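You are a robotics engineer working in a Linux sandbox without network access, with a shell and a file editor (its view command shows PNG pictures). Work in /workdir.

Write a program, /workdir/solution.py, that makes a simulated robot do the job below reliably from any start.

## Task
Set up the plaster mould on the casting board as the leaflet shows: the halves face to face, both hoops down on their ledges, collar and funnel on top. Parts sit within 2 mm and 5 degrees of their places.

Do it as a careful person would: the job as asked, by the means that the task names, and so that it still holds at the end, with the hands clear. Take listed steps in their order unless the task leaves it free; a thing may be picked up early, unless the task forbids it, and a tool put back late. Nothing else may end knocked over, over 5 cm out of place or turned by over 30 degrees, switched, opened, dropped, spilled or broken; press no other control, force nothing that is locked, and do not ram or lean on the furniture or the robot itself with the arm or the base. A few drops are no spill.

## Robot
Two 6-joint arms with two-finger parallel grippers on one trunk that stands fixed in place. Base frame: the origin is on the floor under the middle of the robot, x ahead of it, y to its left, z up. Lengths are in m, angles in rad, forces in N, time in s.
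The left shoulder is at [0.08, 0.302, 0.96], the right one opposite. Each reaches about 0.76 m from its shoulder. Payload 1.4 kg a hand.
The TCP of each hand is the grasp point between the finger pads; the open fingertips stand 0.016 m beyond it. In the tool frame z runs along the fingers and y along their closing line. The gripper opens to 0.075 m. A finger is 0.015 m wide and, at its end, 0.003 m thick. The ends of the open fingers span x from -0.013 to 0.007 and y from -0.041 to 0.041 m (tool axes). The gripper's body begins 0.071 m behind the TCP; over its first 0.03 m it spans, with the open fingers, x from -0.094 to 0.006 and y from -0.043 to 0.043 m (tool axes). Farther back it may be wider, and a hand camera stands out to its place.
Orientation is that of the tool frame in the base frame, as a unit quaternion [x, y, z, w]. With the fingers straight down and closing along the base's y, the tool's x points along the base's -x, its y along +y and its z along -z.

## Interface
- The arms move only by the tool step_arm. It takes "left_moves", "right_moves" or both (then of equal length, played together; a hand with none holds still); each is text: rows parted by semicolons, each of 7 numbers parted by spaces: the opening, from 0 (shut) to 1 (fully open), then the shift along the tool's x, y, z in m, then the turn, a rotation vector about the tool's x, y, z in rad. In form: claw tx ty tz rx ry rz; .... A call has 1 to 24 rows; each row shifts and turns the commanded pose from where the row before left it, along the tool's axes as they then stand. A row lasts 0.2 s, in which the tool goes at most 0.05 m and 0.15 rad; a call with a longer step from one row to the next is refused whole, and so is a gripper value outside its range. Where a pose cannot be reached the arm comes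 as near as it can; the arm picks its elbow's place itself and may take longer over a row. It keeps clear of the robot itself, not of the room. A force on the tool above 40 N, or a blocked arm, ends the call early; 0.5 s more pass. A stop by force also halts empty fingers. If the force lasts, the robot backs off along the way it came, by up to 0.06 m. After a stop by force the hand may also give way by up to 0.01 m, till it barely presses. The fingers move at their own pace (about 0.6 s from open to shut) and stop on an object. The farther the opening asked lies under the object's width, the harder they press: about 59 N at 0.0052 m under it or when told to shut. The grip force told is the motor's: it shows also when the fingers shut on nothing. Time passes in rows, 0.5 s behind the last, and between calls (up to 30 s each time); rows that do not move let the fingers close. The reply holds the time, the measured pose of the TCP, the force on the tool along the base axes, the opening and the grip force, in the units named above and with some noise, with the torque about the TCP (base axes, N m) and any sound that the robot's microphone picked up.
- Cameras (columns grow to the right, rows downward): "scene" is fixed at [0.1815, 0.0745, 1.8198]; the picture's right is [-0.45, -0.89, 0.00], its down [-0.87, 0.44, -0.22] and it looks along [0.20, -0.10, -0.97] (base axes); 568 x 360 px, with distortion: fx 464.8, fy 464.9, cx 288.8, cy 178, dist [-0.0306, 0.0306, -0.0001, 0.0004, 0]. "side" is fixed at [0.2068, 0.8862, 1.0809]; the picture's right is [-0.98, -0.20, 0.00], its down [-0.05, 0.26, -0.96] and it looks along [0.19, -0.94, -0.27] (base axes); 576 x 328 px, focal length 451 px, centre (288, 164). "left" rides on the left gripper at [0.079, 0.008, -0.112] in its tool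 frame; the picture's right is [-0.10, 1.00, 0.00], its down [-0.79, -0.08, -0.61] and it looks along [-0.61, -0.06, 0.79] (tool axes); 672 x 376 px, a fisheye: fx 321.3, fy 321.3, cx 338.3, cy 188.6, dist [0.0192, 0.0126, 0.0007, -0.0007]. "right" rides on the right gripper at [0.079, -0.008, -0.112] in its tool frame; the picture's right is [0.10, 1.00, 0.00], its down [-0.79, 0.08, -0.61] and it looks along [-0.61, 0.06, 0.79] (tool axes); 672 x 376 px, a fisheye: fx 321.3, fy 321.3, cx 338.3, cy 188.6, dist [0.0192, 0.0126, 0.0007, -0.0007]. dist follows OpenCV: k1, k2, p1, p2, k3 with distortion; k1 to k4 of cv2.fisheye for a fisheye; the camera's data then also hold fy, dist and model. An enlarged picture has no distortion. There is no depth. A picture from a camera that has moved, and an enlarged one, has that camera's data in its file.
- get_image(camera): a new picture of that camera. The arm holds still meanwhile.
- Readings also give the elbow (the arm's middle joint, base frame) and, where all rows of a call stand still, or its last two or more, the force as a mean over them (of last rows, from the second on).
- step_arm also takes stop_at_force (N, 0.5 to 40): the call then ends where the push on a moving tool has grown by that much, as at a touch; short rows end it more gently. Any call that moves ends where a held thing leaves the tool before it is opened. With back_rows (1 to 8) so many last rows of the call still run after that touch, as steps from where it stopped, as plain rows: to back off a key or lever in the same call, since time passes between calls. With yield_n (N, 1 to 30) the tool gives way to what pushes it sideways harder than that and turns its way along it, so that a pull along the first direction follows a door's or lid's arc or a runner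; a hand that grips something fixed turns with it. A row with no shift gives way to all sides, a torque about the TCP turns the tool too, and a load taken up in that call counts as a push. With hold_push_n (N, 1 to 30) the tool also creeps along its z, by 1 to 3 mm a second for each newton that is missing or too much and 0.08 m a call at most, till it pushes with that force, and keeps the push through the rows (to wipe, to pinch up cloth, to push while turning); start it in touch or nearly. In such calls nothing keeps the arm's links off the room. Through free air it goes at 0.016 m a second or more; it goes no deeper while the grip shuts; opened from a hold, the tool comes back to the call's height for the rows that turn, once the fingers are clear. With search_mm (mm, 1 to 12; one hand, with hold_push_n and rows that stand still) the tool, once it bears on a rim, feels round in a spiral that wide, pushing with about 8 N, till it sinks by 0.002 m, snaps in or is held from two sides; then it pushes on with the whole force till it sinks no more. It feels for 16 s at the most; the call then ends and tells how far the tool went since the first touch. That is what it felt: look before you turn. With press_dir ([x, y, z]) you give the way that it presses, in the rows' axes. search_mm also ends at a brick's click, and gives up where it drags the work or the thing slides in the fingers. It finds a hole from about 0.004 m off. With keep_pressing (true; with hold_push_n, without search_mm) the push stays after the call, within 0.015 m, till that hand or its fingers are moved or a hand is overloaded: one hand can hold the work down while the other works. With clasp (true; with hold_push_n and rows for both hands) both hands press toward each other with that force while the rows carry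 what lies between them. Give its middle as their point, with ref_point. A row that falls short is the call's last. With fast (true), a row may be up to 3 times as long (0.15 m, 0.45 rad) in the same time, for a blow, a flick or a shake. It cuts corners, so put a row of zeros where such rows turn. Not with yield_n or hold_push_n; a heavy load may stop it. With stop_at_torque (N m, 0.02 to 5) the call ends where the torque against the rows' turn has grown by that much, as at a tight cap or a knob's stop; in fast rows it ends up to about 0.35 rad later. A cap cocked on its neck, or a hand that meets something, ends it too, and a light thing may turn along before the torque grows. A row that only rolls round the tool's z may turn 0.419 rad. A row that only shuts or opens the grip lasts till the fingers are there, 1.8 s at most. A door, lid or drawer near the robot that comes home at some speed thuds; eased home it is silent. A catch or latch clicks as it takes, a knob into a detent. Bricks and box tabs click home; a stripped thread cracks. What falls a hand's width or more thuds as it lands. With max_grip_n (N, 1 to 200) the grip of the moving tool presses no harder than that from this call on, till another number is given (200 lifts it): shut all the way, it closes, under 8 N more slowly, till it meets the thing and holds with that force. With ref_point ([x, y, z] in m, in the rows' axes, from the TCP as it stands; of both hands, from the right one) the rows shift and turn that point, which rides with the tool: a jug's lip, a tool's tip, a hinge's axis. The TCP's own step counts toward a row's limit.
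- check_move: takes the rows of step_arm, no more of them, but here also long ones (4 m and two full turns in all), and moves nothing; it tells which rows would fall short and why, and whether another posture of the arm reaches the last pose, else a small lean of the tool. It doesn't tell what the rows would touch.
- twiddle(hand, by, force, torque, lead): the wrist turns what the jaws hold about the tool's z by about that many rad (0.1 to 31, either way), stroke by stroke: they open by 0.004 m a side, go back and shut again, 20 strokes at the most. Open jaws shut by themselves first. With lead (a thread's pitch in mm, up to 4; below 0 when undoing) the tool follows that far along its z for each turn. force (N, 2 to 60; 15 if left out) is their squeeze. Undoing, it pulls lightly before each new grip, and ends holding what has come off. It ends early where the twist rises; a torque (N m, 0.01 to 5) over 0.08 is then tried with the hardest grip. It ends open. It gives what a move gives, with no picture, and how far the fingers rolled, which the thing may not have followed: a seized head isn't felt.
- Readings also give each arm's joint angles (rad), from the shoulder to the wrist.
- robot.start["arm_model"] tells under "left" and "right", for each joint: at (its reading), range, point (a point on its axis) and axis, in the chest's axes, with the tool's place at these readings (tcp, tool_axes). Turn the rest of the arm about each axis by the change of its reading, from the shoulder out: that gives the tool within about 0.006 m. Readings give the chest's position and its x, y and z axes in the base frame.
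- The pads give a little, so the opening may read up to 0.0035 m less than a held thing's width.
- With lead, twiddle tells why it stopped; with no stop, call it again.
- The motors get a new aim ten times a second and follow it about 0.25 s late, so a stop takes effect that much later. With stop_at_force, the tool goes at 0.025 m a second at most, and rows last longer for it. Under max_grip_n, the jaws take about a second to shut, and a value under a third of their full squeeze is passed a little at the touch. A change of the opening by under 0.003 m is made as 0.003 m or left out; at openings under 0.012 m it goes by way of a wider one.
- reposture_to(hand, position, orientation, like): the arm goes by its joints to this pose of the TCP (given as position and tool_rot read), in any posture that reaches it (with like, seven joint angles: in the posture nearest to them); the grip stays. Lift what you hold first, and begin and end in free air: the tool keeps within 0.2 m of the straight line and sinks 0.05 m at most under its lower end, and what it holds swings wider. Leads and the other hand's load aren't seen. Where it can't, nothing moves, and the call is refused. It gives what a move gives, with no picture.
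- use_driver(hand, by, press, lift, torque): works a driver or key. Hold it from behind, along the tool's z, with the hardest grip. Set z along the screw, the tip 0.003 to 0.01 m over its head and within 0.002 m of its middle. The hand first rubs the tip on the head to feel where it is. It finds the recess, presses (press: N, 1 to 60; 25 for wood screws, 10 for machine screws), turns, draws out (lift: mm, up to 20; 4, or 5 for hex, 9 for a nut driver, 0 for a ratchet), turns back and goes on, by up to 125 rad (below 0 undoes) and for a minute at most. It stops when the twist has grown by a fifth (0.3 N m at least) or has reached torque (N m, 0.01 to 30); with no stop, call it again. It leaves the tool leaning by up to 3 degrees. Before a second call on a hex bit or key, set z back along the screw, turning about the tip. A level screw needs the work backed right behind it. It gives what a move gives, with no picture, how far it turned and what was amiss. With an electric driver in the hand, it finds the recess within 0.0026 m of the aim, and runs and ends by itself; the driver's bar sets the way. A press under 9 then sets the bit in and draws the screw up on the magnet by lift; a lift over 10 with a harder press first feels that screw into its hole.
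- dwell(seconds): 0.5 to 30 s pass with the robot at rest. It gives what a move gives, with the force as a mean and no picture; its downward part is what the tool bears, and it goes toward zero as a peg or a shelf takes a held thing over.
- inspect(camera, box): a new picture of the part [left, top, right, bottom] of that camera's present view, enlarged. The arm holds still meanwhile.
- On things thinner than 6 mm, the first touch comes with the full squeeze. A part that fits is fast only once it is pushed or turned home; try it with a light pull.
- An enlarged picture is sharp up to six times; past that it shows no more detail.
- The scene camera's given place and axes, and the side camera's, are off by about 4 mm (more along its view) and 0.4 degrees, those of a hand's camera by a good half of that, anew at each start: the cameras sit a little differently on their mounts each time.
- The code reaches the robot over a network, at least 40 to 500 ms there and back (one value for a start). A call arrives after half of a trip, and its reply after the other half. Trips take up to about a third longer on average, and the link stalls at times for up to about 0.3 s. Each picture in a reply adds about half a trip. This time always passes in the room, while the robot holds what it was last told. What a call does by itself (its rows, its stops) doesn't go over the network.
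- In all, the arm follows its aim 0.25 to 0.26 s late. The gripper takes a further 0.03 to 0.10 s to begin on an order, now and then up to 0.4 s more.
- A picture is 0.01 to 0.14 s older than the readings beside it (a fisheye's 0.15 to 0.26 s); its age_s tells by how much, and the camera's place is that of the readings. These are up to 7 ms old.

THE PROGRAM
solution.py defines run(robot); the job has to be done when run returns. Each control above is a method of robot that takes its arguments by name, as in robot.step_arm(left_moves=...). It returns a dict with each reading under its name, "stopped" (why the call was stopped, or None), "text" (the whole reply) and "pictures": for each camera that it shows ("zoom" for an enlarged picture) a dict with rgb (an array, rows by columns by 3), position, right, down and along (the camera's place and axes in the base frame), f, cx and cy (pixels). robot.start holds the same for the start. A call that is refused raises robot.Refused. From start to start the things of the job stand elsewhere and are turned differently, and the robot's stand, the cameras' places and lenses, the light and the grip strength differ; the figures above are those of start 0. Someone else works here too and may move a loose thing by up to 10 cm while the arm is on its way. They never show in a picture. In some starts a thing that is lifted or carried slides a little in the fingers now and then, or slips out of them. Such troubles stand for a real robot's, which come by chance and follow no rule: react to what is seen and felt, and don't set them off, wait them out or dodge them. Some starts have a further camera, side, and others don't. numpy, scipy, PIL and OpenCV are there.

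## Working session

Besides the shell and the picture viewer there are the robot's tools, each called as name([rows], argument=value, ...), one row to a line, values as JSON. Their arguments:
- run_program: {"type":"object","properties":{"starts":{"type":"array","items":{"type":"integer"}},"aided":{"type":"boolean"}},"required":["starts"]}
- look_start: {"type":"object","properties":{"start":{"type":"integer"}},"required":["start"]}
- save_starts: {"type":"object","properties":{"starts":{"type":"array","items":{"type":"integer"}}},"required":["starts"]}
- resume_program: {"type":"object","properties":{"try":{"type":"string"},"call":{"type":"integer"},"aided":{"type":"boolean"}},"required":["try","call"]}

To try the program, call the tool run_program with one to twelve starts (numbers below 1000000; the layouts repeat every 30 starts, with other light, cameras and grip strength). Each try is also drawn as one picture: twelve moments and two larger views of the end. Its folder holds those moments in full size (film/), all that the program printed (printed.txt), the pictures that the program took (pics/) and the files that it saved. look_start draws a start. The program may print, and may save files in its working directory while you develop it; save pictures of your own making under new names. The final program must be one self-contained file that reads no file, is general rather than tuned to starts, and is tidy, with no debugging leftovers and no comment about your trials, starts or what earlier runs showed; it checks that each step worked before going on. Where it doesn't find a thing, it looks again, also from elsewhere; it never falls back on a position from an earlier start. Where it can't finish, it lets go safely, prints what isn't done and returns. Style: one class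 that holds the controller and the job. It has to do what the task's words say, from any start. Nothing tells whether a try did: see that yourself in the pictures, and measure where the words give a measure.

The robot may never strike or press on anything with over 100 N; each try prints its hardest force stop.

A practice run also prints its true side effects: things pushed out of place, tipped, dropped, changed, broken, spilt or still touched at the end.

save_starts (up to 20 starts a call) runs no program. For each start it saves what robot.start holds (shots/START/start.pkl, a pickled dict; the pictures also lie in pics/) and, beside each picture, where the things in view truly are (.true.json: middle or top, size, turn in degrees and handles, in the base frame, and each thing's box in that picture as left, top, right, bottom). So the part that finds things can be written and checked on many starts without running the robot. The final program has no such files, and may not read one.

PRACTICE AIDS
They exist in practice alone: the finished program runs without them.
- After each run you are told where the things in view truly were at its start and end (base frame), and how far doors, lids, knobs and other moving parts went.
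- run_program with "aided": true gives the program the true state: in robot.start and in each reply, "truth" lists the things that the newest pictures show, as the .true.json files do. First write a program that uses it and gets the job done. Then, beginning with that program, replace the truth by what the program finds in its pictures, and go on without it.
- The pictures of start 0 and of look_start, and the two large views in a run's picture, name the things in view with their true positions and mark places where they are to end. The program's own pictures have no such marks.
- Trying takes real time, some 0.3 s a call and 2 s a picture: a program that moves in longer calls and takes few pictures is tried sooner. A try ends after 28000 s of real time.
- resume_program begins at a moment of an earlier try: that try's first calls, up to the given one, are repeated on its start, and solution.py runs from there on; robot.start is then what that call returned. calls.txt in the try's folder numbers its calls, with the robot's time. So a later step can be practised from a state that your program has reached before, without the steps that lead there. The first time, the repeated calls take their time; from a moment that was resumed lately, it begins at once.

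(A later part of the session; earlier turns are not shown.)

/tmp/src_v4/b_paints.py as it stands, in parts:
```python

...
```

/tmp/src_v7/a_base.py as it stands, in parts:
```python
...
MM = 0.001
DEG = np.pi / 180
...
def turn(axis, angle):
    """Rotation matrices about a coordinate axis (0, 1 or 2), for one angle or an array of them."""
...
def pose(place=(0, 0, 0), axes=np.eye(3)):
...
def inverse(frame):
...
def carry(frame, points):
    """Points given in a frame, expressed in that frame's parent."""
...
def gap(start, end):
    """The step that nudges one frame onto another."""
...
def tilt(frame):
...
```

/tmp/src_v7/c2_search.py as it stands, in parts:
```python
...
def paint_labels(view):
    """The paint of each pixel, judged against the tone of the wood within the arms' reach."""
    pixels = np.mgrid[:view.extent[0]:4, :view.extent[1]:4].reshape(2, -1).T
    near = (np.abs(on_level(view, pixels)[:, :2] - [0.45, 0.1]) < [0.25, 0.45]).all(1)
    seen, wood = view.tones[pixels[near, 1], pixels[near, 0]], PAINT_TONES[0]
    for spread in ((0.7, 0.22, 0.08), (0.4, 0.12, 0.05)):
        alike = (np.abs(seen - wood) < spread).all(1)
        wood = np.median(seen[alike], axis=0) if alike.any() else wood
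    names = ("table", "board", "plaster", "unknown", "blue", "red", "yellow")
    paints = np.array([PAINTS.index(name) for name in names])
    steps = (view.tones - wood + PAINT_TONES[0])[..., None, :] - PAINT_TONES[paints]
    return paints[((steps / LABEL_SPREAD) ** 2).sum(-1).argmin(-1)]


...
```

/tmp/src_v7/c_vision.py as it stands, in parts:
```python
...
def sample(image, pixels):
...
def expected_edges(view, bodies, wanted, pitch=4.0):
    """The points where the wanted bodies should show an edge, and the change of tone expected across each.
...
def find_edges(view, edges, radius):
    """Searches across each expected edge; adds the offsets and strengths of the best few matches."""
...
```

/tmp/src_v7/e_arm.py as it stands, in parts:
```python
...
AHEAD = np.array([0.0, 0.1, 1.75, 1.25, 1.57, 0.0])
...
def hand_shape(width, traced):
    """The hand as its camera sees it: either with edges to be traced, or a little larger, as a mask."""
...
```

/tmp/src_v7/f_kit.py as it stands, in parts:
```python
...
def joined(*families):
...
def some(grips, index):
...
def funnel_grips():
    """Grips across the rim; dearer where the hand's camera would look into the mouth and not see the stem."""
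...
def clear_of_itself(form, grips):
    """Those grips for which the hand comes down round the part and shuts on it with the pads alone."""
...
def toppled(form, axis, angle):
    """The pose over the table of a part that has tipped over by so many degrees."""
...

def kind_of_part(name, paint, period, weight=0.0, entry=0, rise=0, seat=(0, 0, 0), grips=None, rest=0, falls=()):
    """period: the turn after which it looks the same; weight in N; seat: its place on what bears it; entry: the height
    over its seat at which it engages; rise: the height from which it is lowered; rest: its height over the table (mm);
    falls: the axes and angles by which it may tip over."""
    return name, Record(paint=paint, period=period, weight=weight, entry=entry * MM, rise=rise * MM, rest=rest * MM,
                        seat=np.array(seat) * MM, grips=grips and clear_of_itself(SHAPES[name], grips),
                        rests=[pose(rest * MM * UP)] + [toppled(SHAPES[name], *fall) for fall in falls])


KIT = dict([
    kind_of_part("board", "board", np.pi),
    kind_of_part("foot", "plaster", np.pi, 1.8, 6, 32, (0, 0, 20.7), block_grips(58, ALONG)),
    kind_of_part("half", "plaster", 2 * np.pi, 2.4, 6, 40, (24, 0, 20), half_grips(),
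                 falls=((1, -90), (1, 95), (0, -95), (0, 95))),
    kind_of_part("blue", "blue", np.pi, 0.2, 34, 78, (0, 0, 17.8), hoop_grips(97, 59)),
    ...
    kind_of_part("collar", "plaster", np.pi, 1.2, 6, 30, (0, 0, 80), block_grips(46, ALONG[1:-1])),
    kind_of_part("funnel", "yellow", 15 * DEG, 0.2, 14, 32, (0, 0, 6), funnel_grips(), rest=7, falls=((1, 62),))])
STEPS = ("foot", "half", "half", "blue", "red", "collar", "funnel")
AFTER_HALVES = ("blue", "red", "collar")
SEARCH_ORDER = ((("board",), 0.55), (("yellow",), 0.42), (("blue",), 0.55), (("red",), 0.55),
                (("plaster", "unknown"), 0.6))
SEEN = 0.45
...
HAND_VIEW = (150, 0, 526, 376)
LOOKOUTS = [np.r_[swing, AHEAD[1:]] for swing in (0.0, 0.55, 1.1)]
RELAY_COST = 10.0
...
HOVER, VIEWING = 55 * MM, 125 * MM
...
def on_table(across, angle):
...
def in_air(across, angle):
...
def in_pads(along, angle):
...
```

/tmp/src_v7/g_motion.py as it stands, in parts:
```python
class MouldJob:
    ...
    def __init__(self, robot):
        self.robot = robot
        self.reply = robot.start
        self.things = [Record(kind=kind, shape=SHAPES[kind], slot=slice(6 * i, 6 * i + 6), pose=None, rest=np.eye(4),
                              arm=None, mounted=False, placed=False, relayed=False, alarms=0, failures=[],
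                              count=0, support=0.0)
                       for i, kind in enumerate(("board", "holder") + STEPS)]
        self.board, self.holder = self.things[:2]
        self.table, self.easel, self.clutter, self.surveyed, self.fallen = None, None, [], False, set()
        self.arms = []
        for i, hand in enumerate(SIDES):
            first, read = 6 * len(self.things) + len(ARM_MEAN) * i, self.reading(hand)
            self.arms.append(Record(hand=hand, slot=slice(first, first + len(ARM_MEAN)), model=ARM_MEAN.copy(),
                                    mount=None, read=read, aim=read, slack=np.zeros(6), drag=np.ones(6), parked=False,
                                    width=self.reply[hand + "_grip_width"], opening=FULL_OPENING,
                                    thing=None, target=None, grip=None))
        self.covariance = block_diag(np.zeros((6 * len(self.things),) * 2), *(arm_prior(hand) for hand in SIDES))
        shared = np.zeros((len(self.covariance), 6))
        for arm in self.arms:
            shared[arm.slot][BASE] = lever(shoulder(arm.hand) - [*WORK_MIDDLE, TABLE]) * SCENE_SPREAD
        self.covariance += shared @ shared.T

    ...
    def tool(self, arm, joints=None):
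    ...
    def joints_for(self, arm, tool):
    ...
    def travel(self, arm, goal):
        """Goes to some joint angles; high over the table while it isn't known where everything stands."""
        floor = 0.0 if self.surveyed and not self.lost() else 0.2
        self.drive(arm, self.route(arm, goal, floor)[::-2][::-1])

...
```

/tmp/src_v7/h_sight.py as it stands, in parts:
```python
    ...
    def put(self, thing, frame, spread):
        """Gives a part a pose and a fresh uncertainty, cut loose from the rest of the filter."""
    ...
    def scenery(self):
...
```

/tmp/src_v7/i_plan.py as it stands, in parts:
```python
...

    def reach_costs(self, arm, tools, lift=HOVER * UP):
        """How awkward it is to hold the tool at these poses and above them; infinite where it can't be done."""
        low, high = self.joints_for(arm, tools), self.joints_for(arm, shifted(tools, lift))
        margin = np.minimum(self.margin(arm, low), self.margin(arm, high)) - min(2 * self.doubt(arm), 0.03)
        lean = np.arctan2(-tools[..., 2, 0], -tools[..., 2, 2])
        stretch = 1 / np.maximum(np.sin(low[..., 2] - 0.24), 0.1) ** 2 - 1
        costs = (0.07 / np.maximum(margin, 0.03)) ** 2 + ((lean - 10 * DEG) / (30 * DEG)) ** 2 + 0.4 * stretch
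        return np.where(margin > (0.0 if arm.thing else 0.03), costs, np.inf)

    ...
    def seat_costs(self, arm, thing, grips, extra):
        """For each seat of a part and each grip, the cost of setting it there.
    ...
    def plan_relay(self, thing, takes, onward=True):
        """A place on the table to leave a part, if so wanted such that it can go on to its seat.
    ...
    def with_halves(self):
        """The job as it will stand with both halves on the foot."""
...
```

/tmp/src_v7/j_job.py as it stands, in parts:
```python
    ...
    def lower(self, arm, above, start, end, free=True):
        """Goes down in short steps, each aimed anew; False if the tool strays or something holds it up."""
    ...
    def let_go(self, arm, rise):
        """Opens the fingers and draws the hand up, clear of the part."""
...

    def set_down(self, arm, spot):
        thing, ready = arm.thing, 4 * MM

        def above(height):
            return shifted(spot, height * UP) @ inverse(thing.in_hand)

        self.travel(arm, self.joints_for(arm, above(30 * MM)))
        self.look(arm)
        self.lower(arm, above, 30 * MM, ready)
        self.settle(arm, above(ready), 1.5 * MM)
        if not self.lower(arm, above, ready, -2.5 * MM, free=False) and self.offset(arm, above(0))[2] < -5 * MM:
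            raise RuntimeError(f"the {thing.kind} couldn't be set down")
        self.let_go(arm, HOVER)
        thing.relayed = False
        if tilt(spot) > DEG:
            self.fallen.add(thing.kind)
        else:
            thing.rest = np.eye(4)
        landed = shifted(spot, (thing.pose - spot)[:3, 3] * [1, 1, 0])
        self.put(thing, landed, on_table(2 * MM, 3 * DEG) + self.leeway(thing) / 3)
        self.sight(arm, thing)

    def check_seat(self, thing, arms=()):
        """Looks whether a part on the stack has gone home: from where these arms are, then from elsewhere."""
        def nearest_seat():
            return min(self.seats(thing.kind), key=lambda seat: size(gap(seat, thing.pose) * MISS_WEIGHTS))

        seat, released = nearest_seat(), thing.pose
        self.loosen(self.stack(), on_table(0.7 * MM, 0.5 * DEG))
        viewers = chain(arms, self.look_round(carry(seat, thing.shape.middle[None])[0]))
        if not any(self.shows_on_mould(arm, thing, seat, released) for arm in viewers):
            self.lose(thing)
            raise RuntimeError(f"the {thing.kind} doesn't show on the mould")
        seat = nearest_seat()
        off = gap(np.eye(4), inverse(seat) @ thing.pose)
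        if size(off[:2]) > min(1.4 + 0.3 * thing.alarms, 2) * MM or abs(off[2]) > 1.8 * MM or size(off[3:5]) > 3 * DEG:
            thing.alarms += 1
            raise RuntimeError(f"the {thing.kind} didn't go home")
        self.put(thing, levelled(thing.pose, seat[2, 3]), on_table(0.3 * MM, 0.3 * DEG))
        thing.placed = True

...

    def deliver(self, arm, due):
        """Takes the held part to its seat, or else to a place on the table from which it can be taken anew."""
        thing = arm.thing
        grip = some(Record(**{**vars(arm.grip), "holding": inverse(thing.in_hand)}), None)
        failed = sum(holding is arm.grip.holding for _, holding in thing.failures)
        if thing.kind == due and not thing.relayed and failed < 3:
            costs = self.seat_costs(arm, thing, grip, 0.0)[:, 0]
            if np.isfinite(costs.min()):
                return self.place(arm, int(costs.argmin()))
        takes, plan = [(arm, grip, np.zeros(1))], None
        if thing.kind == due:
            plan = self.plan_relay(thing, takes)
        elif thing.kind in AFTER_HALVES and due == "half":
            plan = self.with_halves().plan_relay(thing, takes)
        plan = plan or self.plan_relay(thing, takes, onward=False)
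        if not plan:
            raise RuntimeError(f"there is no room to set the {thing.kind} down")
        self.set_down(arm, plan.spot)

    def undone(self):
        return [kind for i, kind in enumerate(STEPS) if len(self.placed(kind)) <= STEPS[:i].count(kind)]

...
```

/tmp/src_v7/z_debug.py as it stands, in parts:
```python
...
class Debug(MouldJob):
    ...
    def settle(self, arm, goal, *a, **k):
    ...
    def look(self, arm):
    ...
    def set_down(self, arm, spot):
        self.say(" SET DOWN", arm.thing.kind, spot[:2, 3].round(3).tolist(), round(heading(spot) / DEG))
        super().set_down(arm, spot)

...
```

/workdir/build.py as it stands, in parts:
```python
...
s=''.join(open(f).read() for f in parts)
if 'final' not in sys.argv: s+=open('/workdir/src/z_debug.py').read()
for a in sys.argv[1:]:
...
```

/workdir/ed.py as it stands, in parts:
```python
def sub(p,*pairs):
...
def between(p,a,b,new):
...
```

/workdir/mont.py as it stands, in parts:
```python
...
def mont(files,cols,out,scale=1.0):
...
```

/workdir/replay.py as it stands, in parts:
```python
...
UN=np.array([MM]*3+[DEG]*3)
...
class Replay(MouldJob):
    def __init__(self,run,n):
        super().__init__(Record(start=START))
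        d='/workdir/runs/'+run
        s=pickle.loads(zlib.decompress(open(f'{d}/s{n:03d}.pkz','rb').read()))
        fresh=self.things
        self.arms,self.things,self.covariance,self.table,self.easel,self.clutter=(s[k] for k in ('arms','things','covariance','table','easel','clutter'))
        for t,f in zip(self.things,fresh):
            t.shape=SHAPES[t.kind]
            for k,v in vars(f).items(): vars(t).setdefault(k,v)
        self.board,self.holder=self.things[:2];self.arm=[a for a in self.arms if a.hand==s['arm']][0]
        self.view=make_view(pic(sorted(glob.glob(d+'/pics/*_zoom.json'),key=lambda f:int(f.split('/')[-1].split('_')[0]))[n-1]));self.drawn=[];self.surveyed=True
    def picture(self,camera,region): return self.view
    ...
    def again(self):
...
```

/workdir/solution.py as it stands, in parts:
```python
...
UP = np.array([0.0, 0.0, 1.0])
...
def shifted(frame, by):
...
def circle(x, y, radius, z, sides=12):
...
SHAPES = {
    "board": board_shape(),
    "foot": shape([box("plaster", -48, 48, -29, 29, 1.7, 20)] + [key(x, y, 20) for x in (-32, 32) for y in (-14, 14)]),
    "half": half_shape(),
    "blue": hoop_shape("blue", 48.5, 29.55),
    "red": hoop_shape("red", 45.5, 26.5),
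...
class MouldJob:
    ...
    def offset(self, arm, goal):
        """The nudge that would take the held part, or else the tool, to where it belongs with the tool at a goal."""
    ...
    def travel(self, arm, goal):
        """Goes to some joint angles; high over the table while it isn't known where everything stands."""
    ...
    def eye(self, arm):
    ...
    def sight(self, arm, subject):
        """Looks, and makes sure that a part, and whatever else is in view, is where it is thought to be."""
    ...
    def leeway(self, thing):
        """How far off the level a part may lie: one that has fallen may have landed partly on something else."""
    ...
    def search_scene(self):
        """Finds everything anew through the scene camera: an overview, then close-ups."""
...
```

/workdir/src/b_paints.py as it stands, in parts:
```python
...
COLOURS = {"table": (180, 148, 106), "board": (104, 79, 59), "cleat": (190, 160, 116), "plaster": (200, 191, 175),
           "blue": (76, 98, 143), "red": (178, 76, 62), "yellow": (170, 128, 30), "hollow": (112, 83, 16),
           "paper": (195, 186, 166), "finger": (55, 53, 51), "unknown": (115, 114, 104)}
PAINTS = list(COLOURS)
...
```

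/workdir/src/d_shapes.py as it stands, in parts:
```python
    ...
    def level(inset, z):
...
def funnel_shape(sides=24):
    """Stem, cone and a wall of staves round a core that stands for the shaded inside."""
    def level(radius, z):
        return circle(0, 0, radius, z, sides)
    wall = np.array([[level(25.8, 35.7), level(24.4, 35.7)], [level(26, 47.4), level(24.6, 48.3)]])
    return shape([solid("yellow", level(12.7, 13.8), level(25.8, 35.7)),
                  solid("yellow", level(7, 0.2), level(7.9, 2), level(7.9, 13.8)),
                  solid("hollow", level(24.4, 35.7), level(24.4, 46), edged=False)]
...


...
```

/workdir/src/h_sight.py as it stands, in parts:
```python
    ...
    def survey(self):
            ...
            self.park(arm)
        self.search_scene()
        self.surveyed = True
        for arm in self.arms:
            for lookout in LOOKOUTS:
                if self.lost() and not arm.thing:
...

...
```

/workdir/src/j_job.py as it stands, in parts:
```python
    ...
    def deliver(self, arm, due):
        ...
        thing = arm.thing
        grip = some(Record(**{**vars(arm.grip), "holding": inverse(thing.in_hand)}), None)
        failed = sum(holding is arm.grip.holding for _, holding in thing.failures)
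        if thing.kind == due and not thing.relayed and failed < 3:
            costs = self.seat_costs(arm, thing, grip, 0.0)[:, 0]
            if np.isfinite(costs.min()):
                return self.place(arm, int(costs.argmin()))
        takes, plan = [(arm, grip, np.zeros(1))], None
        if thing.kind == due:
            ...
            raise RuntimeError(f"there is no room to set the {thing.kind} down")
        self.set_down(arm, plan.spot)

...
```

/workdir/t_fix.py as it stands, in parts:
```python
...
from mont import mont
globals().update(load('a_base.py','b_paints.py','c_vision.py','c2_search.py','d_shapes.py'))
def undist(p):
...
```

View /workdir/tmp.png

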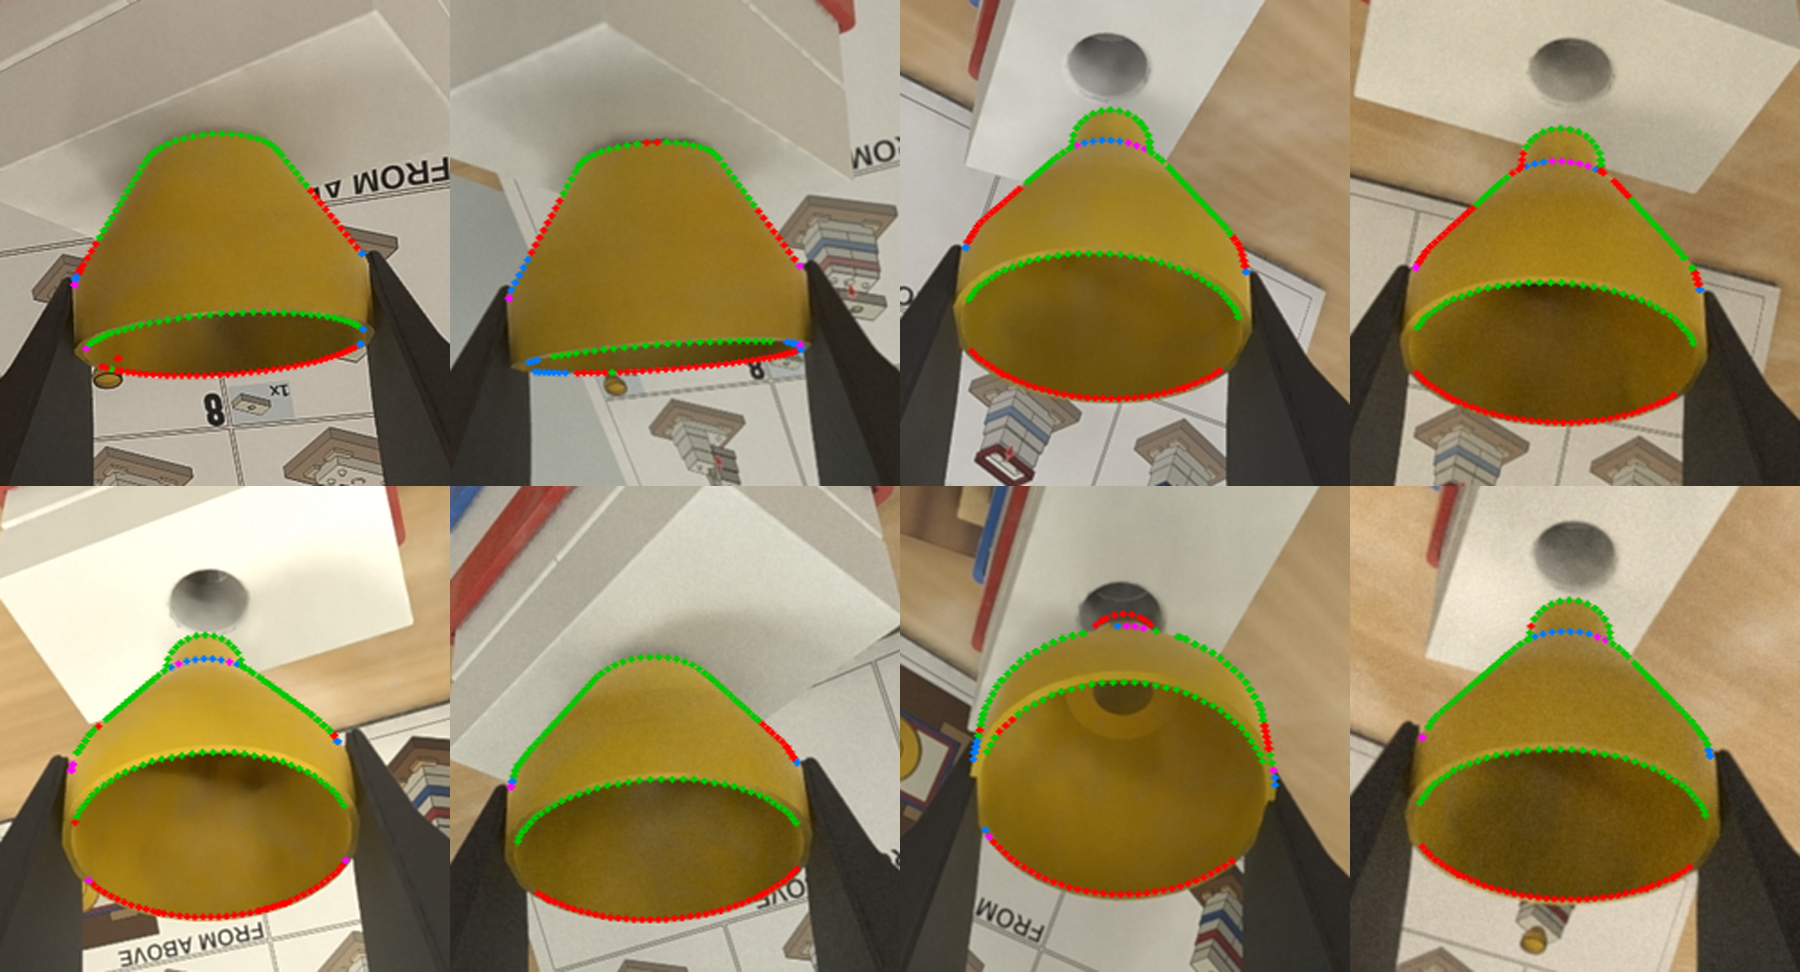

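```bash
cd /workdir; cat > /tmp/t.py <<'E'
import sys
from replay import *
for a in sys.argv[1:]:
    run,n=a.split(':');j=Replay(run,int(n));j.again();f=j.things[-1];v=j.view
    bodies=[Record(shape=t.shape,pose=t.pose) for t in j.things[::-1] if t.pose is not None]+[Record(shape=hand_shape(j.arm.width,False),pose=j.tool(j.arm))]+j.scenery()
    e=expected_edges(v,bodies,[0]);find_edges(v,e,4)
    c=e.pixels.mean(0);out=np.sign(((e.pixels-c)*e.normal).sum(1))
    loc=carry(inverse(f.pose),e.points)/MM
    for name,m in (('far',(loc[:,2]>47)&(e.pixels[:,1]>c[1]+30)),('inner',(loc[:,2]>48)&(e.pixels[:,1]<c[1]+20)),('cone',(loc[:,2]>15)&(loc[:,2]<34)),('stem',loc[:,2]<14)):
        m&=e.outline
        if m.any(): print(a,name,m.sum(),'off',np.percentile(e.offsets[m,0]*out[m],[20,50,80]),'str',np.median(e.strengths[m,0]))
    i=np.flatnonzero((loc[:,2]>47))[np.argmax(e.pixels[loc[:,2]>47,1])]
    print(sample(v.rgb,(e.pixels[i]+np.arange(-6,6)[:,None]*e.normal[i]*out[i])[None])[0].round().T)
E
cp /tmp/t.py t_tmp.py; python3 t_tmp.py 033_start88:92 035_start97:81 035_start105:72 035_start105:76
```

```text
033_start88:92 far 44 off [-3.46  3.    3.  ] str 0.0
033_start88:92 inner 26 off [-0.17  0.03  0.26] str 1.0
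033_start88:92 cone 29 off [-3.08 -1.08  0.2 ] str 0.3264777084227446
033_start88:92 stem 24 off [-1.24 -0.56  0.4 ] str 0.37590004825512646
[[ 99. 100.  99.  97.  97.  98. 113. 140. 159. 180. 184. 180.]
 [ 71.  70.  69.  70.  70.  70.  86. 116. 139. 165. 172. 170.]
 [  9.  11.  12.  12.  11.  10.  27.  60.  97. 138. 151. 149.]]
035_start97:81 far 46 off [-3.69 -3.    3.13] str 0.0
035_start97:81 inner 28 off [-0.44 -0.3   0.03] str 1.0
035_start97:81 cone 30 off [0.07 0.22 0.41] str 0.48164641799781127
035_start97:81 stem 22 off [-0.4  -0.26  0.26] str 0.3718760842470748
[[ 96.  92.  90.  90.  94.  93. 107. 147. 184. 205. 218. 217.]
 [ 72.  70.  68.  67.  68.  67.  81. 121. 161. 185. 200. 203.]
 [ 22.  18.  13.   9.   7.   6.  17.  57. 103. 145. 174. 182.]]
035_start105:72 far 32 off [-0.54  1.52  1.66] str 0.6868194942084815
035_start105:72 inner 35 off [0.04 0.3  0.54] str 1.0
035_start105:72 cone 14 off [-0.63 -0.55 -0.53] str 0.6277224200307949
035_start105:72 stem 11 off [-1.95 -1.77 -1.43] str 0.5376572857527374
[[124. 125. 127. 127. 126. 130. 140. 142. 156. 184. 188. 187.]
 [ 96.  97.  99.  99.  97. 103. 114. 116. 129. 155. 158. 157.]
 [ 15.  17.  18.  19.  19.  26.  41.  48.  71. 104. 111. 110.]]
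035_start105:76 far 32 off [-3.12 -3.   -3.  ] str 0.0
035_start105:76 inner 35 off [-0.28 -0.09  0.18] str 1.0
035_start105:76 stem 5 off [0.49 0.71 0.8 ] str 0.43278474138926604
[[117. 116. 112. 118. 136. 137. 151. 180. 183. 179. 180. 182.]
 [ 88.  88.  85.  92. 110. 114. 133. 170. 178. 175. 174. 177.]
 [ 13.  14.  12.  21.  43.  56.  91. 142. 158. 158. 159. 161.]]
```

```bash
cd /workdir; python3 - <<'E'
from ed import *
sub('b_paints.py',(' "hollow": (112, 83, 16),',''),('"unknown": (115, 114, 104)}','"unknown": (115, 114, 104), "hollow": (112, 83, 16)}'))
E
python3 build.py final; time OMP_NUM_THREADS=1 python3 t_funcal.py "[(7,0.2),(7.9,2),(7.9,13.8),(12.7,13.8),(25.8,35.7),(26,47.4),(24.6,48.3)]" 1
```

```text
1910 lines
median res 0.22303940235746475
median res 0.22076638964478165
support 0.9204526342068204 0.748898678414097
[[ 6.81  0.08  0.18  0.26]
 [ 7.7   1.67  0.09  0.31]
 [ 8.06 13.74  0.32  0.7 ]
 [12.54 13.65  0.1   0.2 ]
 [25.81 35.77  0.04  0.14]
 [26.03 47.33  0.04  0.13]
 [24.62 48.47  0.03  0.13]]
real	0m26.475s
user	0m25.415s
sys	0m1.068s
```

```bash
cd /workdir; python3 - <<'E'
from ed import *
sub('d_shapes.py',('level(26, 47.4), level(24.6, 48.3)','level(26, 47.3), level(24.6, 48.4)'),('level(12.7, 13.8)','level(12.5, 13.6)'),('level(7, 0.2), level(7.9, 2), level(7.9, 13.8)','level(6.8, 0), level(7.8, 1.7), level(7.8, 13.6)'))
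E
python3 build.py final; cat > t_tmp.py <<'E'
import sys
from replay import *
# from the state right after the pick, through all later pictures: the in-hand estimate
def inh(j):
    f=j.things[-1];g=gap(inverse(j.arm.grip.holding),f.in_hand);return (g/UN).round(1),round(f.support,2)
for n in range(72,86):
    j=Replay('035_start105',n);t=time.time();j.again();a=inh(j);t=time.time()-t
    j=Replay('035_start105',n);f=j.things[-1];j.put(f,j.tool(j.arm)@inverse(j.arm.grip.holding),in_pads(MM,DEG)+in_air(.5*MM,.8*DEG));j.again();b=inh(j);j.again()
    print(n,a,b,inh(j),round(t,1))
E
OMP_NUM_THREADS=1 python3 t_tmp.py
```

```text
1910 lines
72 (array([-0.9, -0. ,  0.2, -0.2, -7.6,  0. ]), np.float64(0.9)) (array([-0. , -0. ,  0.5, -0.2, -6.3, -0. ]), np.float64(0.82)) (array([-0.7,  0.1,  0.7, -0.2, -7.2, -0.1]), np.float64(0.93)) 0.7
73 (array([-1.8, -0.1,  2.6, -0. , -9.2,  0. ]), np.float64(0.77)) (array([-1.8, -0. ,  2.7, -0.1, -9.1,  0. ]), np.float64(0.79)) (array([-1.9, -0. ,  2.8, -0.1, -9.1,  0. ]), np.float64(0.75)) 0.8
74 (array([-1.7, -0.1,  2.6, -0. , -9. , -0. ]), np.float64(0.85)) (array([-1.7, -0.1,  2.6, -0. , -9. ,  0. ]), np.float64(0.88)) (array([-1.8, -0.1,  2.8, -0. , -9.1, -0. ]), np.float64(0.84)) 0.9
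75 (array([-1.9, -0.1,  3. , -0. , -9.1,  0. ]), np.float64(0.85)) (array([-2. , -0. ,  2.9, -0.1, -9.3,  0. ]), np.float64(0.85)) (array([-1.9, -0.1,  2.8, -0. , -9.2,  0. ]), np.float64(0.84)) 0.8
76 (array([-1.7, -0. ,  2.7, -0.1, -9. ,  0. ]), np.float64(0.85)) (array([-1.7, -0. ,  2.7, -0.1, -8.9,  0. ]), np.float64(0.85)) (array([-1.7, -0. ,  2.6, -0.1, -9.1,  0. ]), np.float64(0.86)) 0.8
77 (array([-1.7, -0.2,  2.5,  0. , -9.1,  0.1]), np.float64(0.87)) (array([-1.7, -0.1,  2.6, -0.1, -9. ,  0. ]), np.float64(0.84)) (array([-1.8, -0.1,  2.8, -0. , -9.1,  0.1]), np.float64(0.84)) 0.3
78 (array([-1.3, -0.2,  2.5,  0. , -8.7,  0. ]), np.float64(0.76)) (array([-1.8, -0.1,  2.7, -0. , -9.1, -0. ]), np.float64(0.82)) (array([-1.9, -0.1,  2.8, -0. , -9.2, -0.1]), np.float64(0.77)) 0.2
79 (array([-0.6, -0.2,  1.8,  0.1, -8. , -0. ]), np.float64(0.77)) (array([-1.6, -0. ,  2. , -0.1, -9.2,  0.1]), np.float64(0.87)) (array([-1.7, -0. ,  2. , -0.1, -9.3,  0.1]), np.float64(0.86)) 0.2
80 (array([-1.9, -0.2,  2.3,  0. , -9.5, -0. ]), np.float64(0.89)) (array([-1.8, -0. ,  2.4, -0.1, -9.3,  0. ]), np.float64(0.89)) (array([-1.8, -0. ,  2.4, -0.1, -9.3,  0. ]), np.float64(0.88)) 0.8
81 (array([-1.6, -0.1,  2.3, -0. , -9.1, -0. ]), np.float64(0.9)) (array([-1.8, -0. ,  2.5, -0.1, -9.2,  0. ]), np.float64(0.9)) (array([-1.8,  0. ,  2.4, -0.2, -9.2,  0.1]), np.float64(0.88)) 0.8
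82 (array([-1.7, -0.3,  2.2,  0.1, -9.2,  0. ]), np.float64(0.87)) (array([-2. , -0.1,  2.2, -0.1, -9.6,  0. ]), np.float64(0.89)) (array([-1.8, -0.1,  2.2, -0. , -9.4,  0.1]), np.float64(0.88)) 0.3
83 (array([-1.9, -0.3,  2.8,  0.1, -9.1, -0. ]), np.float64(0.82)) (array([-1.9, -0.1,  2.7, -0. , -9.3, -0. ]), np.float64(0.84)) (array([-1.9, -0.2,  2.7,  0. , -9.3, -0. ]), np.float64(0.8)) 0.3
84 (array([-2. , -0.3,  2.9,  0.1, -9.2, -0. ]), np.float64(0.77)) (array([-1.8, -0.1,  2.4, -0. , -9.2, -0. ]), np.float64(0.81)) (array([-1.8, -0.1,  2.5, -0. , -9.3, -0.1]), np.float64(0.78)) 0.2
85 (array([-2. , -0.3,  2.9,  0.2, -9.3,  0. ]), np.float64(0.8)) (array([-2. , -0. ,  2.7, -0.1, -9.3,  0. ]), np.float64(0.79)) (array([-2. , -0. ,  2.8, -0.1, -9.3,  0. ]), np.float64(0.77)) 0.2
```

```bash
cd /workdir; python3 - <<'E'
from ed import *
sub('b_paints.py',('"yellow": (170, 128, 30),\n','"yellow": (170, 128, 30), "paper": (195, 186, 166),\n'),
 ('           "paper": (195, 186, 166), "finger": (55, 53, 51), "unknown": (115, 114, 104), "hollow": (112, 83, 16)}','           "finger": (55, 53, 51), "unknown": (115, 114, 104), "hollow": (112, 83, 16), "bluish": (106, 120, 139)}'))
sub('c2_search.py',('"unknown", "blue", "red", "yellow")','"unknown", "bluish", "blue", "red", "yellow")'))
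sub('f_kit.py',('''SEARCH_ORDER = ((("board",), 0.55), (("yellow",), 0.42), (("blue",), 0.55), (("red",), 0.55),
                (("plaster", "unknown"), 0.6))''','''SEARCH_ORDER = ((("board",), 0.55), (("yellow",), 0.42), (("blue", "bluish"), 0.55), (("red",), 0.55),
                (("plaster", "unknown", "bluish"), 0.6))'''),
 ('LOOKOUTS = [np.r_[swing, AHEAD[1:]] for swing in (0.0, 0.55, 1.1)]','LOOKOUTS = [[np.r_[first + swing, AHEAD[1:]] for swing in (0.0, 0.55, 1.1)] for first in (0.0, 0.2, -0.2)]'))
sub('g_motion.py',('self.surveyed, self.fallen = None, None, [], False, set()','self.surveys, self.fallen = None, None, [], 0, set()'),('self.surveyed and','self.surveys and'))
sub('h_sight.py',('self.surveyed = True','self.surveys += 1'),('for lookout in LOOKOUTS:','for lookout in LOOKOUTS[(self.surveys - 1) % len(LOOKOUTS)]:'))
sub('j_job.py',('self.surveyed','self.surveys'),
('''        grip = some(Record(**{**vars(arm.grip), "holding": inverse(thing.in_hand)}), None)
''','''        alike = pose(axes=turn(2, np.arange(0, 2 * np.pi - DEG, KIT[thing.kind].period)))
        grips = joined(*[some(arm.grip, None)] * len(alike))
        grips.holding = alike @ inverse(thing.in_hand)
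'''),('self.seat_costs(arm, thing, grip, 0.0)','self.seat_costs(arm, thing, some(grips, [0]), 0.0)'),
('[(arm, grip, np.zeros(1))]','[(arm, grips, np.zeros(len(alike)))]'),
('self.set_down(arm, plan.spot)','self.set_down(arm, plan.spot @ plan.grip.holding @ thing.in_hand)'))
sub('z_debug.py',('self.surveyed','self.surveys'))
sub('/workdir/replay.py',('self.surveyed=True','self.surveys=1'))
E
grep -n "surveyed" -r src *.py exp | grep -v "^solution"; cat src/b_paints.py; python3 build.py final; cat > t_tmp.py <<'E'
import sys
from replay import *
class J(Replay):
    def place(self,arm,i): print('place',i)
    def set_down(self,arm,spot):
        T=spot@inverse(arm.thing.in_hand);print('set down',spot[:3,3],tilt(spot)/DEG,'tool z',T[:3,2],'y',T[:3,1],'joints',self.joints_for(arm,T))
for a in sys.argv[1:]:
    run,n=a.split(':');j=J(run,int(n));j.fallen=set();j.again()
    for rel in (False,True):
        j.arm.thing.relayed=rel;t=time.time()
        try: j.deliver(j.arm,j.arm.thing.kind)
        except RuntimeError as e: print(e)
        print(a,j.arm.thing.kind,rel,round(time.time()-t,1))
E
OMP_NUM_THREADS=1 python3 t_tmp.py 035_start105:72 035_start105:82 033_start108:121 033_start84:67 033_start92:78 035_start102:75
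```

```text
# ---------------------------------------------------------------- how things look

COLOURS = {"table": (180, 148, 106), "board": (104, 79, 59), "cleat": (190, 160, 116), "plaster": (200, 191, 175),
           "blue": (76, 98, 143), "red": (178, 76, 62), "yellow": (170, 128, 30), "paper": (195, 186, 166),
           "finger": (55, 53, 51), "unknown": (115, 114, 104), "hollow": (112, 83, 16), "bluish": (106, 120, 139)}
PAINTS = list(COLOURS)
CREASED = [PAINTS.index(name) for name in ("plaster", "blue", "red")]
CREASE_STEP, RIM_STEP = 0.2, 0.35
TONE_SPREAD = np.array([0.3, 0.12, 0.07])
LABEL_SPREAD = np.array([0.25, 0.09, 0.06])
EDGE_SPACING = 1.5 * MM
EASEL_WIDTH, EASEL_DEPTH, EASEL_HEIGHT, CLUTTER_HEIGHT = 422, 145, 265, 100
1912 lines
there is no room to set the funnel down
035_start105:72 funnel False 0.7
there is no room to set the funnel down
035_start105:72 funnel True 0.5
there is no room to set the funnel down
035_start105:82 funnel False 0.6
there is no room to set the funnel down
035_start105:82 funnel True 0.6
place 16
033_start108:121 funnel False 0.0
set down [0.52 0.14 0.76] 61.999999999999986 tool z [ 0.37  0.13 -0.92] y [ 0.77 -0.59  0.22] joints [ 0.61  0.82  1.63  0.47  1.88 -1.62]
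033_start108:121 funnel True 0.3
place 6
033_start84:67 funnel False 0.0
set down [ 0.5  -0.13  0.76] 61.999999999999986 tool z [ 0.11  0.62 -0.77] y [0.97 0.12 0.23] joints [-0.02  0.96  1.56  0.52  0.89  1.39]
033_start84:67 funnel True 0.5
place 20
033_start92:78 funnel False 0.0
set down [0.39 0.22 0.76] 61.999999999999986 tool z [ 0.35  0.61 -0.71] y [ 0.87 -0.5   0.  ] joints [ 0.83  0.83  1.92  0.69  2.29 -1.15]
033_start92:78 funnel True 0.4
place 6
035_start102:75 funnel False 0.0
set down [0.48 0.2  0.76] 62.0 tool z [ 0.1  -0.63 -0.77] y [-0.97  0.12 -0.23] joints [-0.2   0.94  1.58  0.67  0.89  1.15]
035_start102:75 funnel True 0.5
```

```bash
cd /workdir; python3 - <<'E'
from ed import *
between('j_job.py','    def set_down','    def check_seat','''    def set_down(self, arm, plan):
        thing, ready = arm.thing, 4 * MM
        release = plan.spot @ plan.grip.holding @ thing.in_hand

        def above(height):
            return shifted(release, height * UP) @ inverse(thing.in_hand)

        self.travel(arm, self.joints_for(arm, above(30 * MM)))
        self.look(arm)
        self.lower(arm, above, 30 * MM, ready)
        self.settle(arm, above(ready), 1.5 * MM)
        if not self.lower(arm, above, ready, -2.5 * MM, free=False) and self.offset(arm, above(0))[2] < -5 * MM:
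            raise RuntimeError(f"the {thing.kind} couldn't be set down")
        self.let_go(arm, HOVER)
        thing.relayed = False
        if tilt(plan.spot) > DEG:
            self.fallen.add(thing.kind)
        else:
            thing.rest = np.eye(4)
        landed = shifted(plan.spot, (thing.pose - release)[:3, 3] * [1, 1, 0])
        self.put(thing, landed, on_table(2 * MM, 3 * DEG) + self.leeway(thing) / 3)
        self.sight(arm, thing)

''')
between('j_job.py','    def deliver','    def undone','''    def deliver(self, arm, due):
        """Takes the held part to its seat, or else to a place on the table from which it can be taken anew."""
        thing = arm.thing
        failed = sum(holding is arm.grip.holding for _, holding in thing.failures)
        if thing.kind == due and not thing.relayed and failed < 3:
            costs = self.seat_costs(arm, thing, self.present_grips(arm, np.eye(4)[None]), 0.0)[:, 0]
            if np.isfinite(costs.min()):
                return self.place(arm, int(costs.argmin()))
        releases = KIT[thing.kind].releases
        takes, plan = [(arm, self.present_grips(arm, releases), np.zeros(len(releases)))], None
        if thing.kind == due:
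            plan = self.plan_relay(thing, takes)
        elif thing.kind in AFTER_HALVES and due == "half":
            plan = self.with_halves().plan_relay(thing, takes)
        plan = plan or self.plan_relay(thing, takes, onward=False)
        if not plan:
            raise RuntimeError(f"there is no room to set the {thing.kind} down")
        self.set_down(arm, plan)

''')
sub('i_plan.py',('''    def reach_costs(''','''    def present_grips(self, arm, turns):
        """The grip as it now is, for each of some turns of the held part about its own origin."""
        grips = joined(*[some(arm.grip, None)] * len(turns))
        grips.holding = turns @ inverse(arm.thing.in_hand)
        return grips

    def reach_costs('''))
between('f_kit.py','def kind_of_part','KIT = dict','''def kind_of_part(name, paint, period, weight=0.0, entry=0, rise=0, seat=(0, 0, 0), grips=None, rest=0, falls=(), sag=0):
    """period: the turn after which it looks the same; weight in N; seat: its place on what bears it; entry: the height
    over its seat at which it engages; rise: the height from which it is lowered; rest: its height over the table (mm);
    falls: the axes and angles by which it may tip over; sag: by how much it is left to sink on when it is laid down."""
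    return name, Record(paint=paint, period=period, weight=weight, entry=entry * MM, rise=rise * MM, rest=rest * MM,
                        seat=np.array(seat) * MM, grips=grips and clear_of_itself(SHAPES[name], grips),
                        rests=[pose(rest * MM * UP)] + [toppled(SHAPES[name], *fall) for fall in falls],
                        releases=pose(axes=turn(1, -sag * DEG) @ turn(2, np.arange(0, 2 * np.pi - DEG, period))))


''')
sub('f_kit.py',('funnel_grips(), rest=7, falls=((1, 62),))])','funnel_grips(),\n                 rest=7, falls=((1, 62),), sag=12)])'))
sub('z_debug.py',('''    def set_down(self, arm, spot):
''','''    def set_down(self, arm, plan):
        spot = plan.spot
'''),('super().set_down(arm, spot)','super().set_down(arm, plan)'))
E
python3 build.py final; sed -i 's/def set_down(self,arm,spot):/def set_down(self,arm,plan):\n        spot=plan.spot@plan.grip.holding@arm.thing.in_hand;print(plan.cost,end=" ")/' t_tmp.py; OMP_NUM_THREADS=1 python3 t_tmp.py 035_start105:72 035_start105:82 033_start108:121 033_start84:67 033_start92:78 035_start102:75; python3 -c "
from solution import *
print([len(k.releases) for k in KIT.values()], KIT['funnel'].rests[1].round(4))"
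```

```text
1919 lines
13.968577467939395 set down [ 0.37 -0.2   0.76] 49.999999999999986 tool z [-0.09  0.84 -0.54] y [-0.8   0.26  0.54] joints [-0.17  0.78  1.81  0.96  0.63 -1.36]
035_start105:72 funnel False 0.8
13.968577467939395 set down [ 0.37 -0.2   0.76] 49.999999999999986 tool z [-0.09  0.84 -0.54] y [-0.8   0.26  0.54] joints [-0.17  0.78  1.81  0.96  0.63 -1.36]
035_start105:72 funnel True 0.7
14.139671538152955 set down [ 0.51 -0.15  0.76] 50.0 tool z [ 0.32  0.77 -0.55] y [-0.57  0.62  0.54] joints [-0.04  0.75  1.87  0.05  0.68 -0.28]
035_start105:82 funnel False 0.7
14.139671538152955 set down [ 0.51 -0.15  0.76] 50.0 tool z [ 0.32  0.77 -0.55] y [-0.57  0.62  0.54] joints [-0.04  0.75  1.87  0.05  0.68 -0.28]
035_start105:82 funnel True 0.7
place 16
033_start108:121 funnel False 0.0
12.48173321621937 set down [0.52 0.14 0.76] 49.99999999999998 tool z [ 0.52 -0.15 -0.84] y [ 0.82 -0.18  0.54] joints [ 0.53  0.66  1.92  0.02  1.7  -1.29]
033_start108:121 funnel True 0.3
place 6
033_start84:67 funnel False 0.0
13.405138016194918 set down [0.45 0.04 0.76] 49.999999999999986 tool z [ 0.57  0.14 -0.81] y [-0.62 -0.57 -0.54] joints [ 1.    0.82  1.73  0.13  1.97 -1.32]
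033_start84:67 funnel True 0.7
place 20
033_start92:78 funnel False 0.0
14.195020650481558 set down [0.39 0.17 0.76] 50.0 tool z [ 0.41  0.41 -0.81] y [ 0.91 -0.16  0.38] joints [ 0.86  0.73  1.89  0.59  2.18 -0.76]
033_start92:78 funnel True 0.4
place 6
035_start102:75 funnel False 0.0
13.349958771185822 set down [0.42 0.07 0.76] 49.999999999999986 tool z [ 0.57  0.17 -0.8 ] y [ 0.82 -0.18  0.54] joints [ 0.95  0.75  1.8   0.35  2.15 -0.82]
035_start102:75 funnel True 0.5
[2, 2, 1, 2, 2, 2, 24] [[ 0.4695  0.      0.8829 -0.0214]
 [ 0.      1.      0.     -0.    ]
 [-0.8829  0.      0.4695  0.0061]
 [ 0.      0.      0.      1.    ]]
```

```bash
cd /workdir; cat exp/drop.py | head -40; cat build.py; python3 - <<'E'
from ed import *
sub('i_plan.py',('''        costs = (0.07 / np.maximum(margin, 0.03)) ** 2 + ((lean - 10 * DEG) / (30 * DEG)) ** 2 + 0.4 * stretch
''','''        slant = ((lean - 10 * DEG) / (30 * DEG)) ** 2 + (tools[..., 2, 1] / 0.25) ** 2
        costs = (0.07 / np.maximum(margin, 0.03)) ** 2 + slant + 0.4 * stretch
'''))
E
python3 build.py final;  OMP_NUM_THREADS=1 python3 t_tmp.py 035_start105:72 035_start105:82 033_start108:121 033_start84:67 033_start92:78 035_start102:75 | grep set
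```

```text
class Clumsy(Debug):
    dropped = ()

    def pick(self, arm, thing, grip):
        super().pick(arm, thing, grip)
        if thing.kind in ("half", "funnel") and thing.kind not in self.dropped:
            self.dropped += (thing.kind,)
            rng = np.random.default_rng(int(self.robot.start["pictures"]["scene"]["rgb"].sum()))
            kind, thing.kind = thing.kind, "half"
            spots = self.free_spots(thing, np.eye(4))
            thing.kind = kind
            room = clearance(spots[:, None, :3, 3] + 0.01 * UP, 0, self.surroundings(), 0.2)
            inner = clearance((spots[:, None, :3, 3] + circle(0, 0, 0.1, -0.01, 8))[..., None, :], 0, [self.table]).max(1) < 0
            spots = spots[(room > 0.085) & inner & (spots[:, 0, 3] < 0.5)]
            spots = spots[np.argsort(np.linalg.norm(spots[:, :3, 3] - thing.pose[:3, 3], axis=1))[:200]]
            for _ in range(3000):
                goal = spots[rng.integers(len(spots))] @ pose(0.06 * UP, turn(1, rng.choice([-1, 1]) * 0.7)) @ pose(-0.04 * UP) @ inverse(thing.in_hand)
                if self.reach_costs(arm, goal) < 5 and clearance(carry(goal, hand_points(0.075))[None], HAND.radii, self.surroundings() + [TABLE_LEVEL, TRUNK])[0] > 0.015:
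                    break
            else:
                return print("no drop")
            self.travel(arm, self.joints_for(arm, goal))
            arm.thing = None
            self.work_jaws(arm, FULL_OPENING)
            self.rise(arm, 0.06)
            self.work_jaws(arm, 0.0)
            arm.thing = thing
            raise RuntimeError("deliberate drop")


def run(robot):
    job = Clumsy(robot)
    try:
        job.run()
    except Exception:
        print(traceback.format_exc())
import sys,glob
parts=sorted(f for f in glob.glob('/workdir/src/*.py') if not f.split('/')[-1].startswith('z_'))
parts.sort(key=lambda f:f.split('/')[-1].replace('c_','c1_'))
s=''.join(open(f).read() for f in parts)
if 'final' not in sys.argv: s+=open('/workdir/src/z_debug.py').read()
for a in sys.argv[1:]:
    if a.endswith('.py'): s+=open(a).read()
compile(s,'solution.py','exec')
open('/workdir/solution.py','w').write(s)
print(len(s.splitlines()),'lines')
1920 lines
14.862461638488051 set down [ 0.37 -0.2   0.76] 49.999999999999986 tool z [-0.17  0.61 -0.77] y [ 0.97  0.26 -0.  ] joints [-0.23  0.83  1.83  0.86  0.98  0.97]
14.862461638488051 set down [ 0.37 -0.2   0.76] 49.999999999999986 tool z [-0.17  0.61 -0.77] y [ 0.97  0.26 -0.  ] joints [-0.23  0.83  1.83  0.86  0.98  0.97]
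15.102454627516549 set down [0.47 0.02 0.76] 50.0 tool z [ 0.83 -0.22 -0.52] y [0.26 0.97 0.  ] joints [0.97 0.81 1.72 0.13 2.49 0.98]
15.102454627516549 set down [0.47 0.02 0.76] 50.0 tool z [ 0.83 -0.22 -0.52] y [0.26 0.97 0.  ] joints [0.97 0.81 1.72 0.13 2.49 0.98]
12.937928452971411 set down [0.48 0.15 0.76] 49.99999999999997 tool z [ 0.   -0.14 -0.99] y [-1. -0. -0.] joints [0.12 0.81 1.52 0.81 1.43 1.69]
14.062500915156813 set down [ 0.42 -0.15  0.76] 50.0 tool z [-0.11  0.43 -0.9 ] y [0.97 0.26 0.  ] joints [0.   0.83 1.65 0.81 1.13 1.28]
14.56613569311847 set down [0.39 0.17 0.76] 50.0 tool z [ 0.27  0.47 -0.84] y [ 0.87 -0.5   0.  ] joints [ 0.85  0.77  1.8   0.78  2.09 -1.19]
13.895506246547878 set down [0.42 0.06 0.76] 49.999999999999986 tool z [ 0.39  0.22 -0.9 ] y [ 0.5  -0.87  0.  ] joints [ 0.93  0.73  1.8   0.56  2.01 -1.71]
```

```bash
cd /workdir; (OMP_NUM_THREADS=1 python3 t_survey.py runs/035_* > /tmp/sv1.txt 2>&1 &); OMP_NUM_THREADS=1 python3 t_survey.py runs/033_* 2>&1 | cut -c1-220; sleep 5; cut -c1-220 /tmp/sv1.txt
```

```text
108 18.7s pics 8 shift [ 1. -2.] clutter [] [] {}
112 20.9s pics 8 shift [-14.  -6.] clutter [] [] {}
84 14.2s pics 9 shift [1. 2.] clutter [] [] {}
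85 13.3s pics 8 shift [-2. -4.] clutter [] [] {'board': 0.77}
86 14.6s pics 9 shift [-5.  6.] clutter [] [] {'board': 0.76}
87 17.9s pics 10 shift [-3. -5.] clutter [] [] {'funnel': 0.79}
88 20.3s pics 8 shift [-7.  4.] clutter [] [] {'funnel': 0.83}
89 18.7s pics 8 shift [10. -3.] clutter [] [] {'board': 0.84, 'funnel': 0.77}
90 13.8s pics 8 shift [ 4. -4.] clutter [] [] {'funnel': 0.8}
91 19.1s pics 9 shift [-3.  0.] clutter [] [] {'funnel': 0.54}
92 15.9s pics 8 shift [ 9. 10.] clutter [] [] {'funnel': 0.77}
93 12.5s pics 8 shift [-5. -4.] clutter [[0.62, 0.46]] [] {}
100 18.0s pics 9 shift [7. 9.] clutter [] [] {'funnel': 0.82}
101 12.8s pics 6 shift [-2.  7.] clutter [] [] {'funnel': 0.75}
102 11.7s pics 8 shift [-3. -1.] clutter [] [] {'board': 0.67}
104 12.2s pics 8 shift [ 2. 10.] clutter [] [] {'funnel': 0.75}
105 15.6s pics 8 shift [6. 3.] clutter [] [] {'board': 0.78, 'funnel': 0.81}
106 15.1s pics 8 shift [-2.  6.] clutter [] [] {'funnel': 0.72}
107 18.3s pics 9 shift [ 1. 11.] clutter [] [] {'funnel': 0.79}
95 19.6s pics 9 shift [6. 7.] clutter [] [] {}
96 14.0s pics 7 shift [ 4. -3.] clutter [] [] {'board': 0.79, 'funnel': 0.82}
97 17.3s pics 8 shift [-1. -3.] clutter [] [] {}
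98 13.8s pics 8 shift [6. 3.] clutter [] [] {}
99 21.7s pics 8 shift [ 5. -1.] clutter [[0.32, 0.47]] [] {'board': 0.71, 'funnel': 0.51, 'half': 0.8}
```

```bash
cd /workdir; mkdir -p /tmp/old; cp /tmp/sol_v7.py /tmp/old/solution.py; cp t_survey.py t_plan.py /tmp/old/; (OMP_NUM_THREADS=1 python3 /tmp/old/t_survey.py runs/033_start91 runs/035_start99 runs/035_start106 runs/035_start101 runs/033_start89 | cut -c1-200) ; cat > t_tmp2.py <<'E'
import sys
sys.argv=sys.argv[:1]+[]
from t_survey import *
from mont import mont
ims=[]
import solution as S
orig=S.fit
for d in ('runs/033_start91','runs/035_start99','runs/035_start106','runs/035_start101'):
    best=[0,None]
    def spy(view,bodies,free,*a):
        r=orig(view,bodies,free,*a)
        if bodies[0].shape is SHAPES['funnel'] and r.supports[0]>best[0]: best[:]=r.supports[0],(view,r.edges)
        return r
    S.fit=spy
    job=Replay(d);job.search_scene();v,e=best[1];k=5
    c=e.pixels.mean(0).astype(int);o=np.maximum(c-55,0)
    im=cv2.resize(v.rgb[o[1]:o[1]+110,o[0]:o[0]+110,::-1].astype(np.uint8),None,fx=k,fy=k,interpolation=cv2.INTER_CUBIC)
    for u,ok,ol in zip(e.pixels,e.found,e.outline):
        cv2.circle(im,tuple(np.round((u-o+.5)*k).astype(int)),3,((0,200,0) if ol else (255,120,0)) if ok else ((0,0,255) if ol else (255,0,255)),-1)
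    ims.append(im);print(d,best[0])
mont(ims,4,'tmp.png',0.8)
E
OMP_NUM_THREADS=1 python3 t_tmp2.py
```

```text
91 18.5s pics 9 shift [-3.  0.] clutter [] [] {'funnel': 0.79}
99 21.8s pics 9 shift [ 5. -1.] clutter [[0.37, -0.1], [0.32, 0.47]] ['funnel LOST'] {'board': 0.71, 'funnel': 0.54, 'half': 0.8}
106 15.9s pics 8 shift [-2.  6.] clutter [] [] {'funnel': 0.8}
101 13.7s pics 6 shift [-2.  7.] clutter [] [] {'funnel': 0.72}
89 15.4s pics 8 shift [10. -4.] clutter [] [] {'board': 0.84, 'funnel': 0.75}
runs/033_start91 0.5352941176470588
runs/035_start99 0.5119047619047619
runs/035_start106 0.7217391304347827
runs/035_start101 0.75
```

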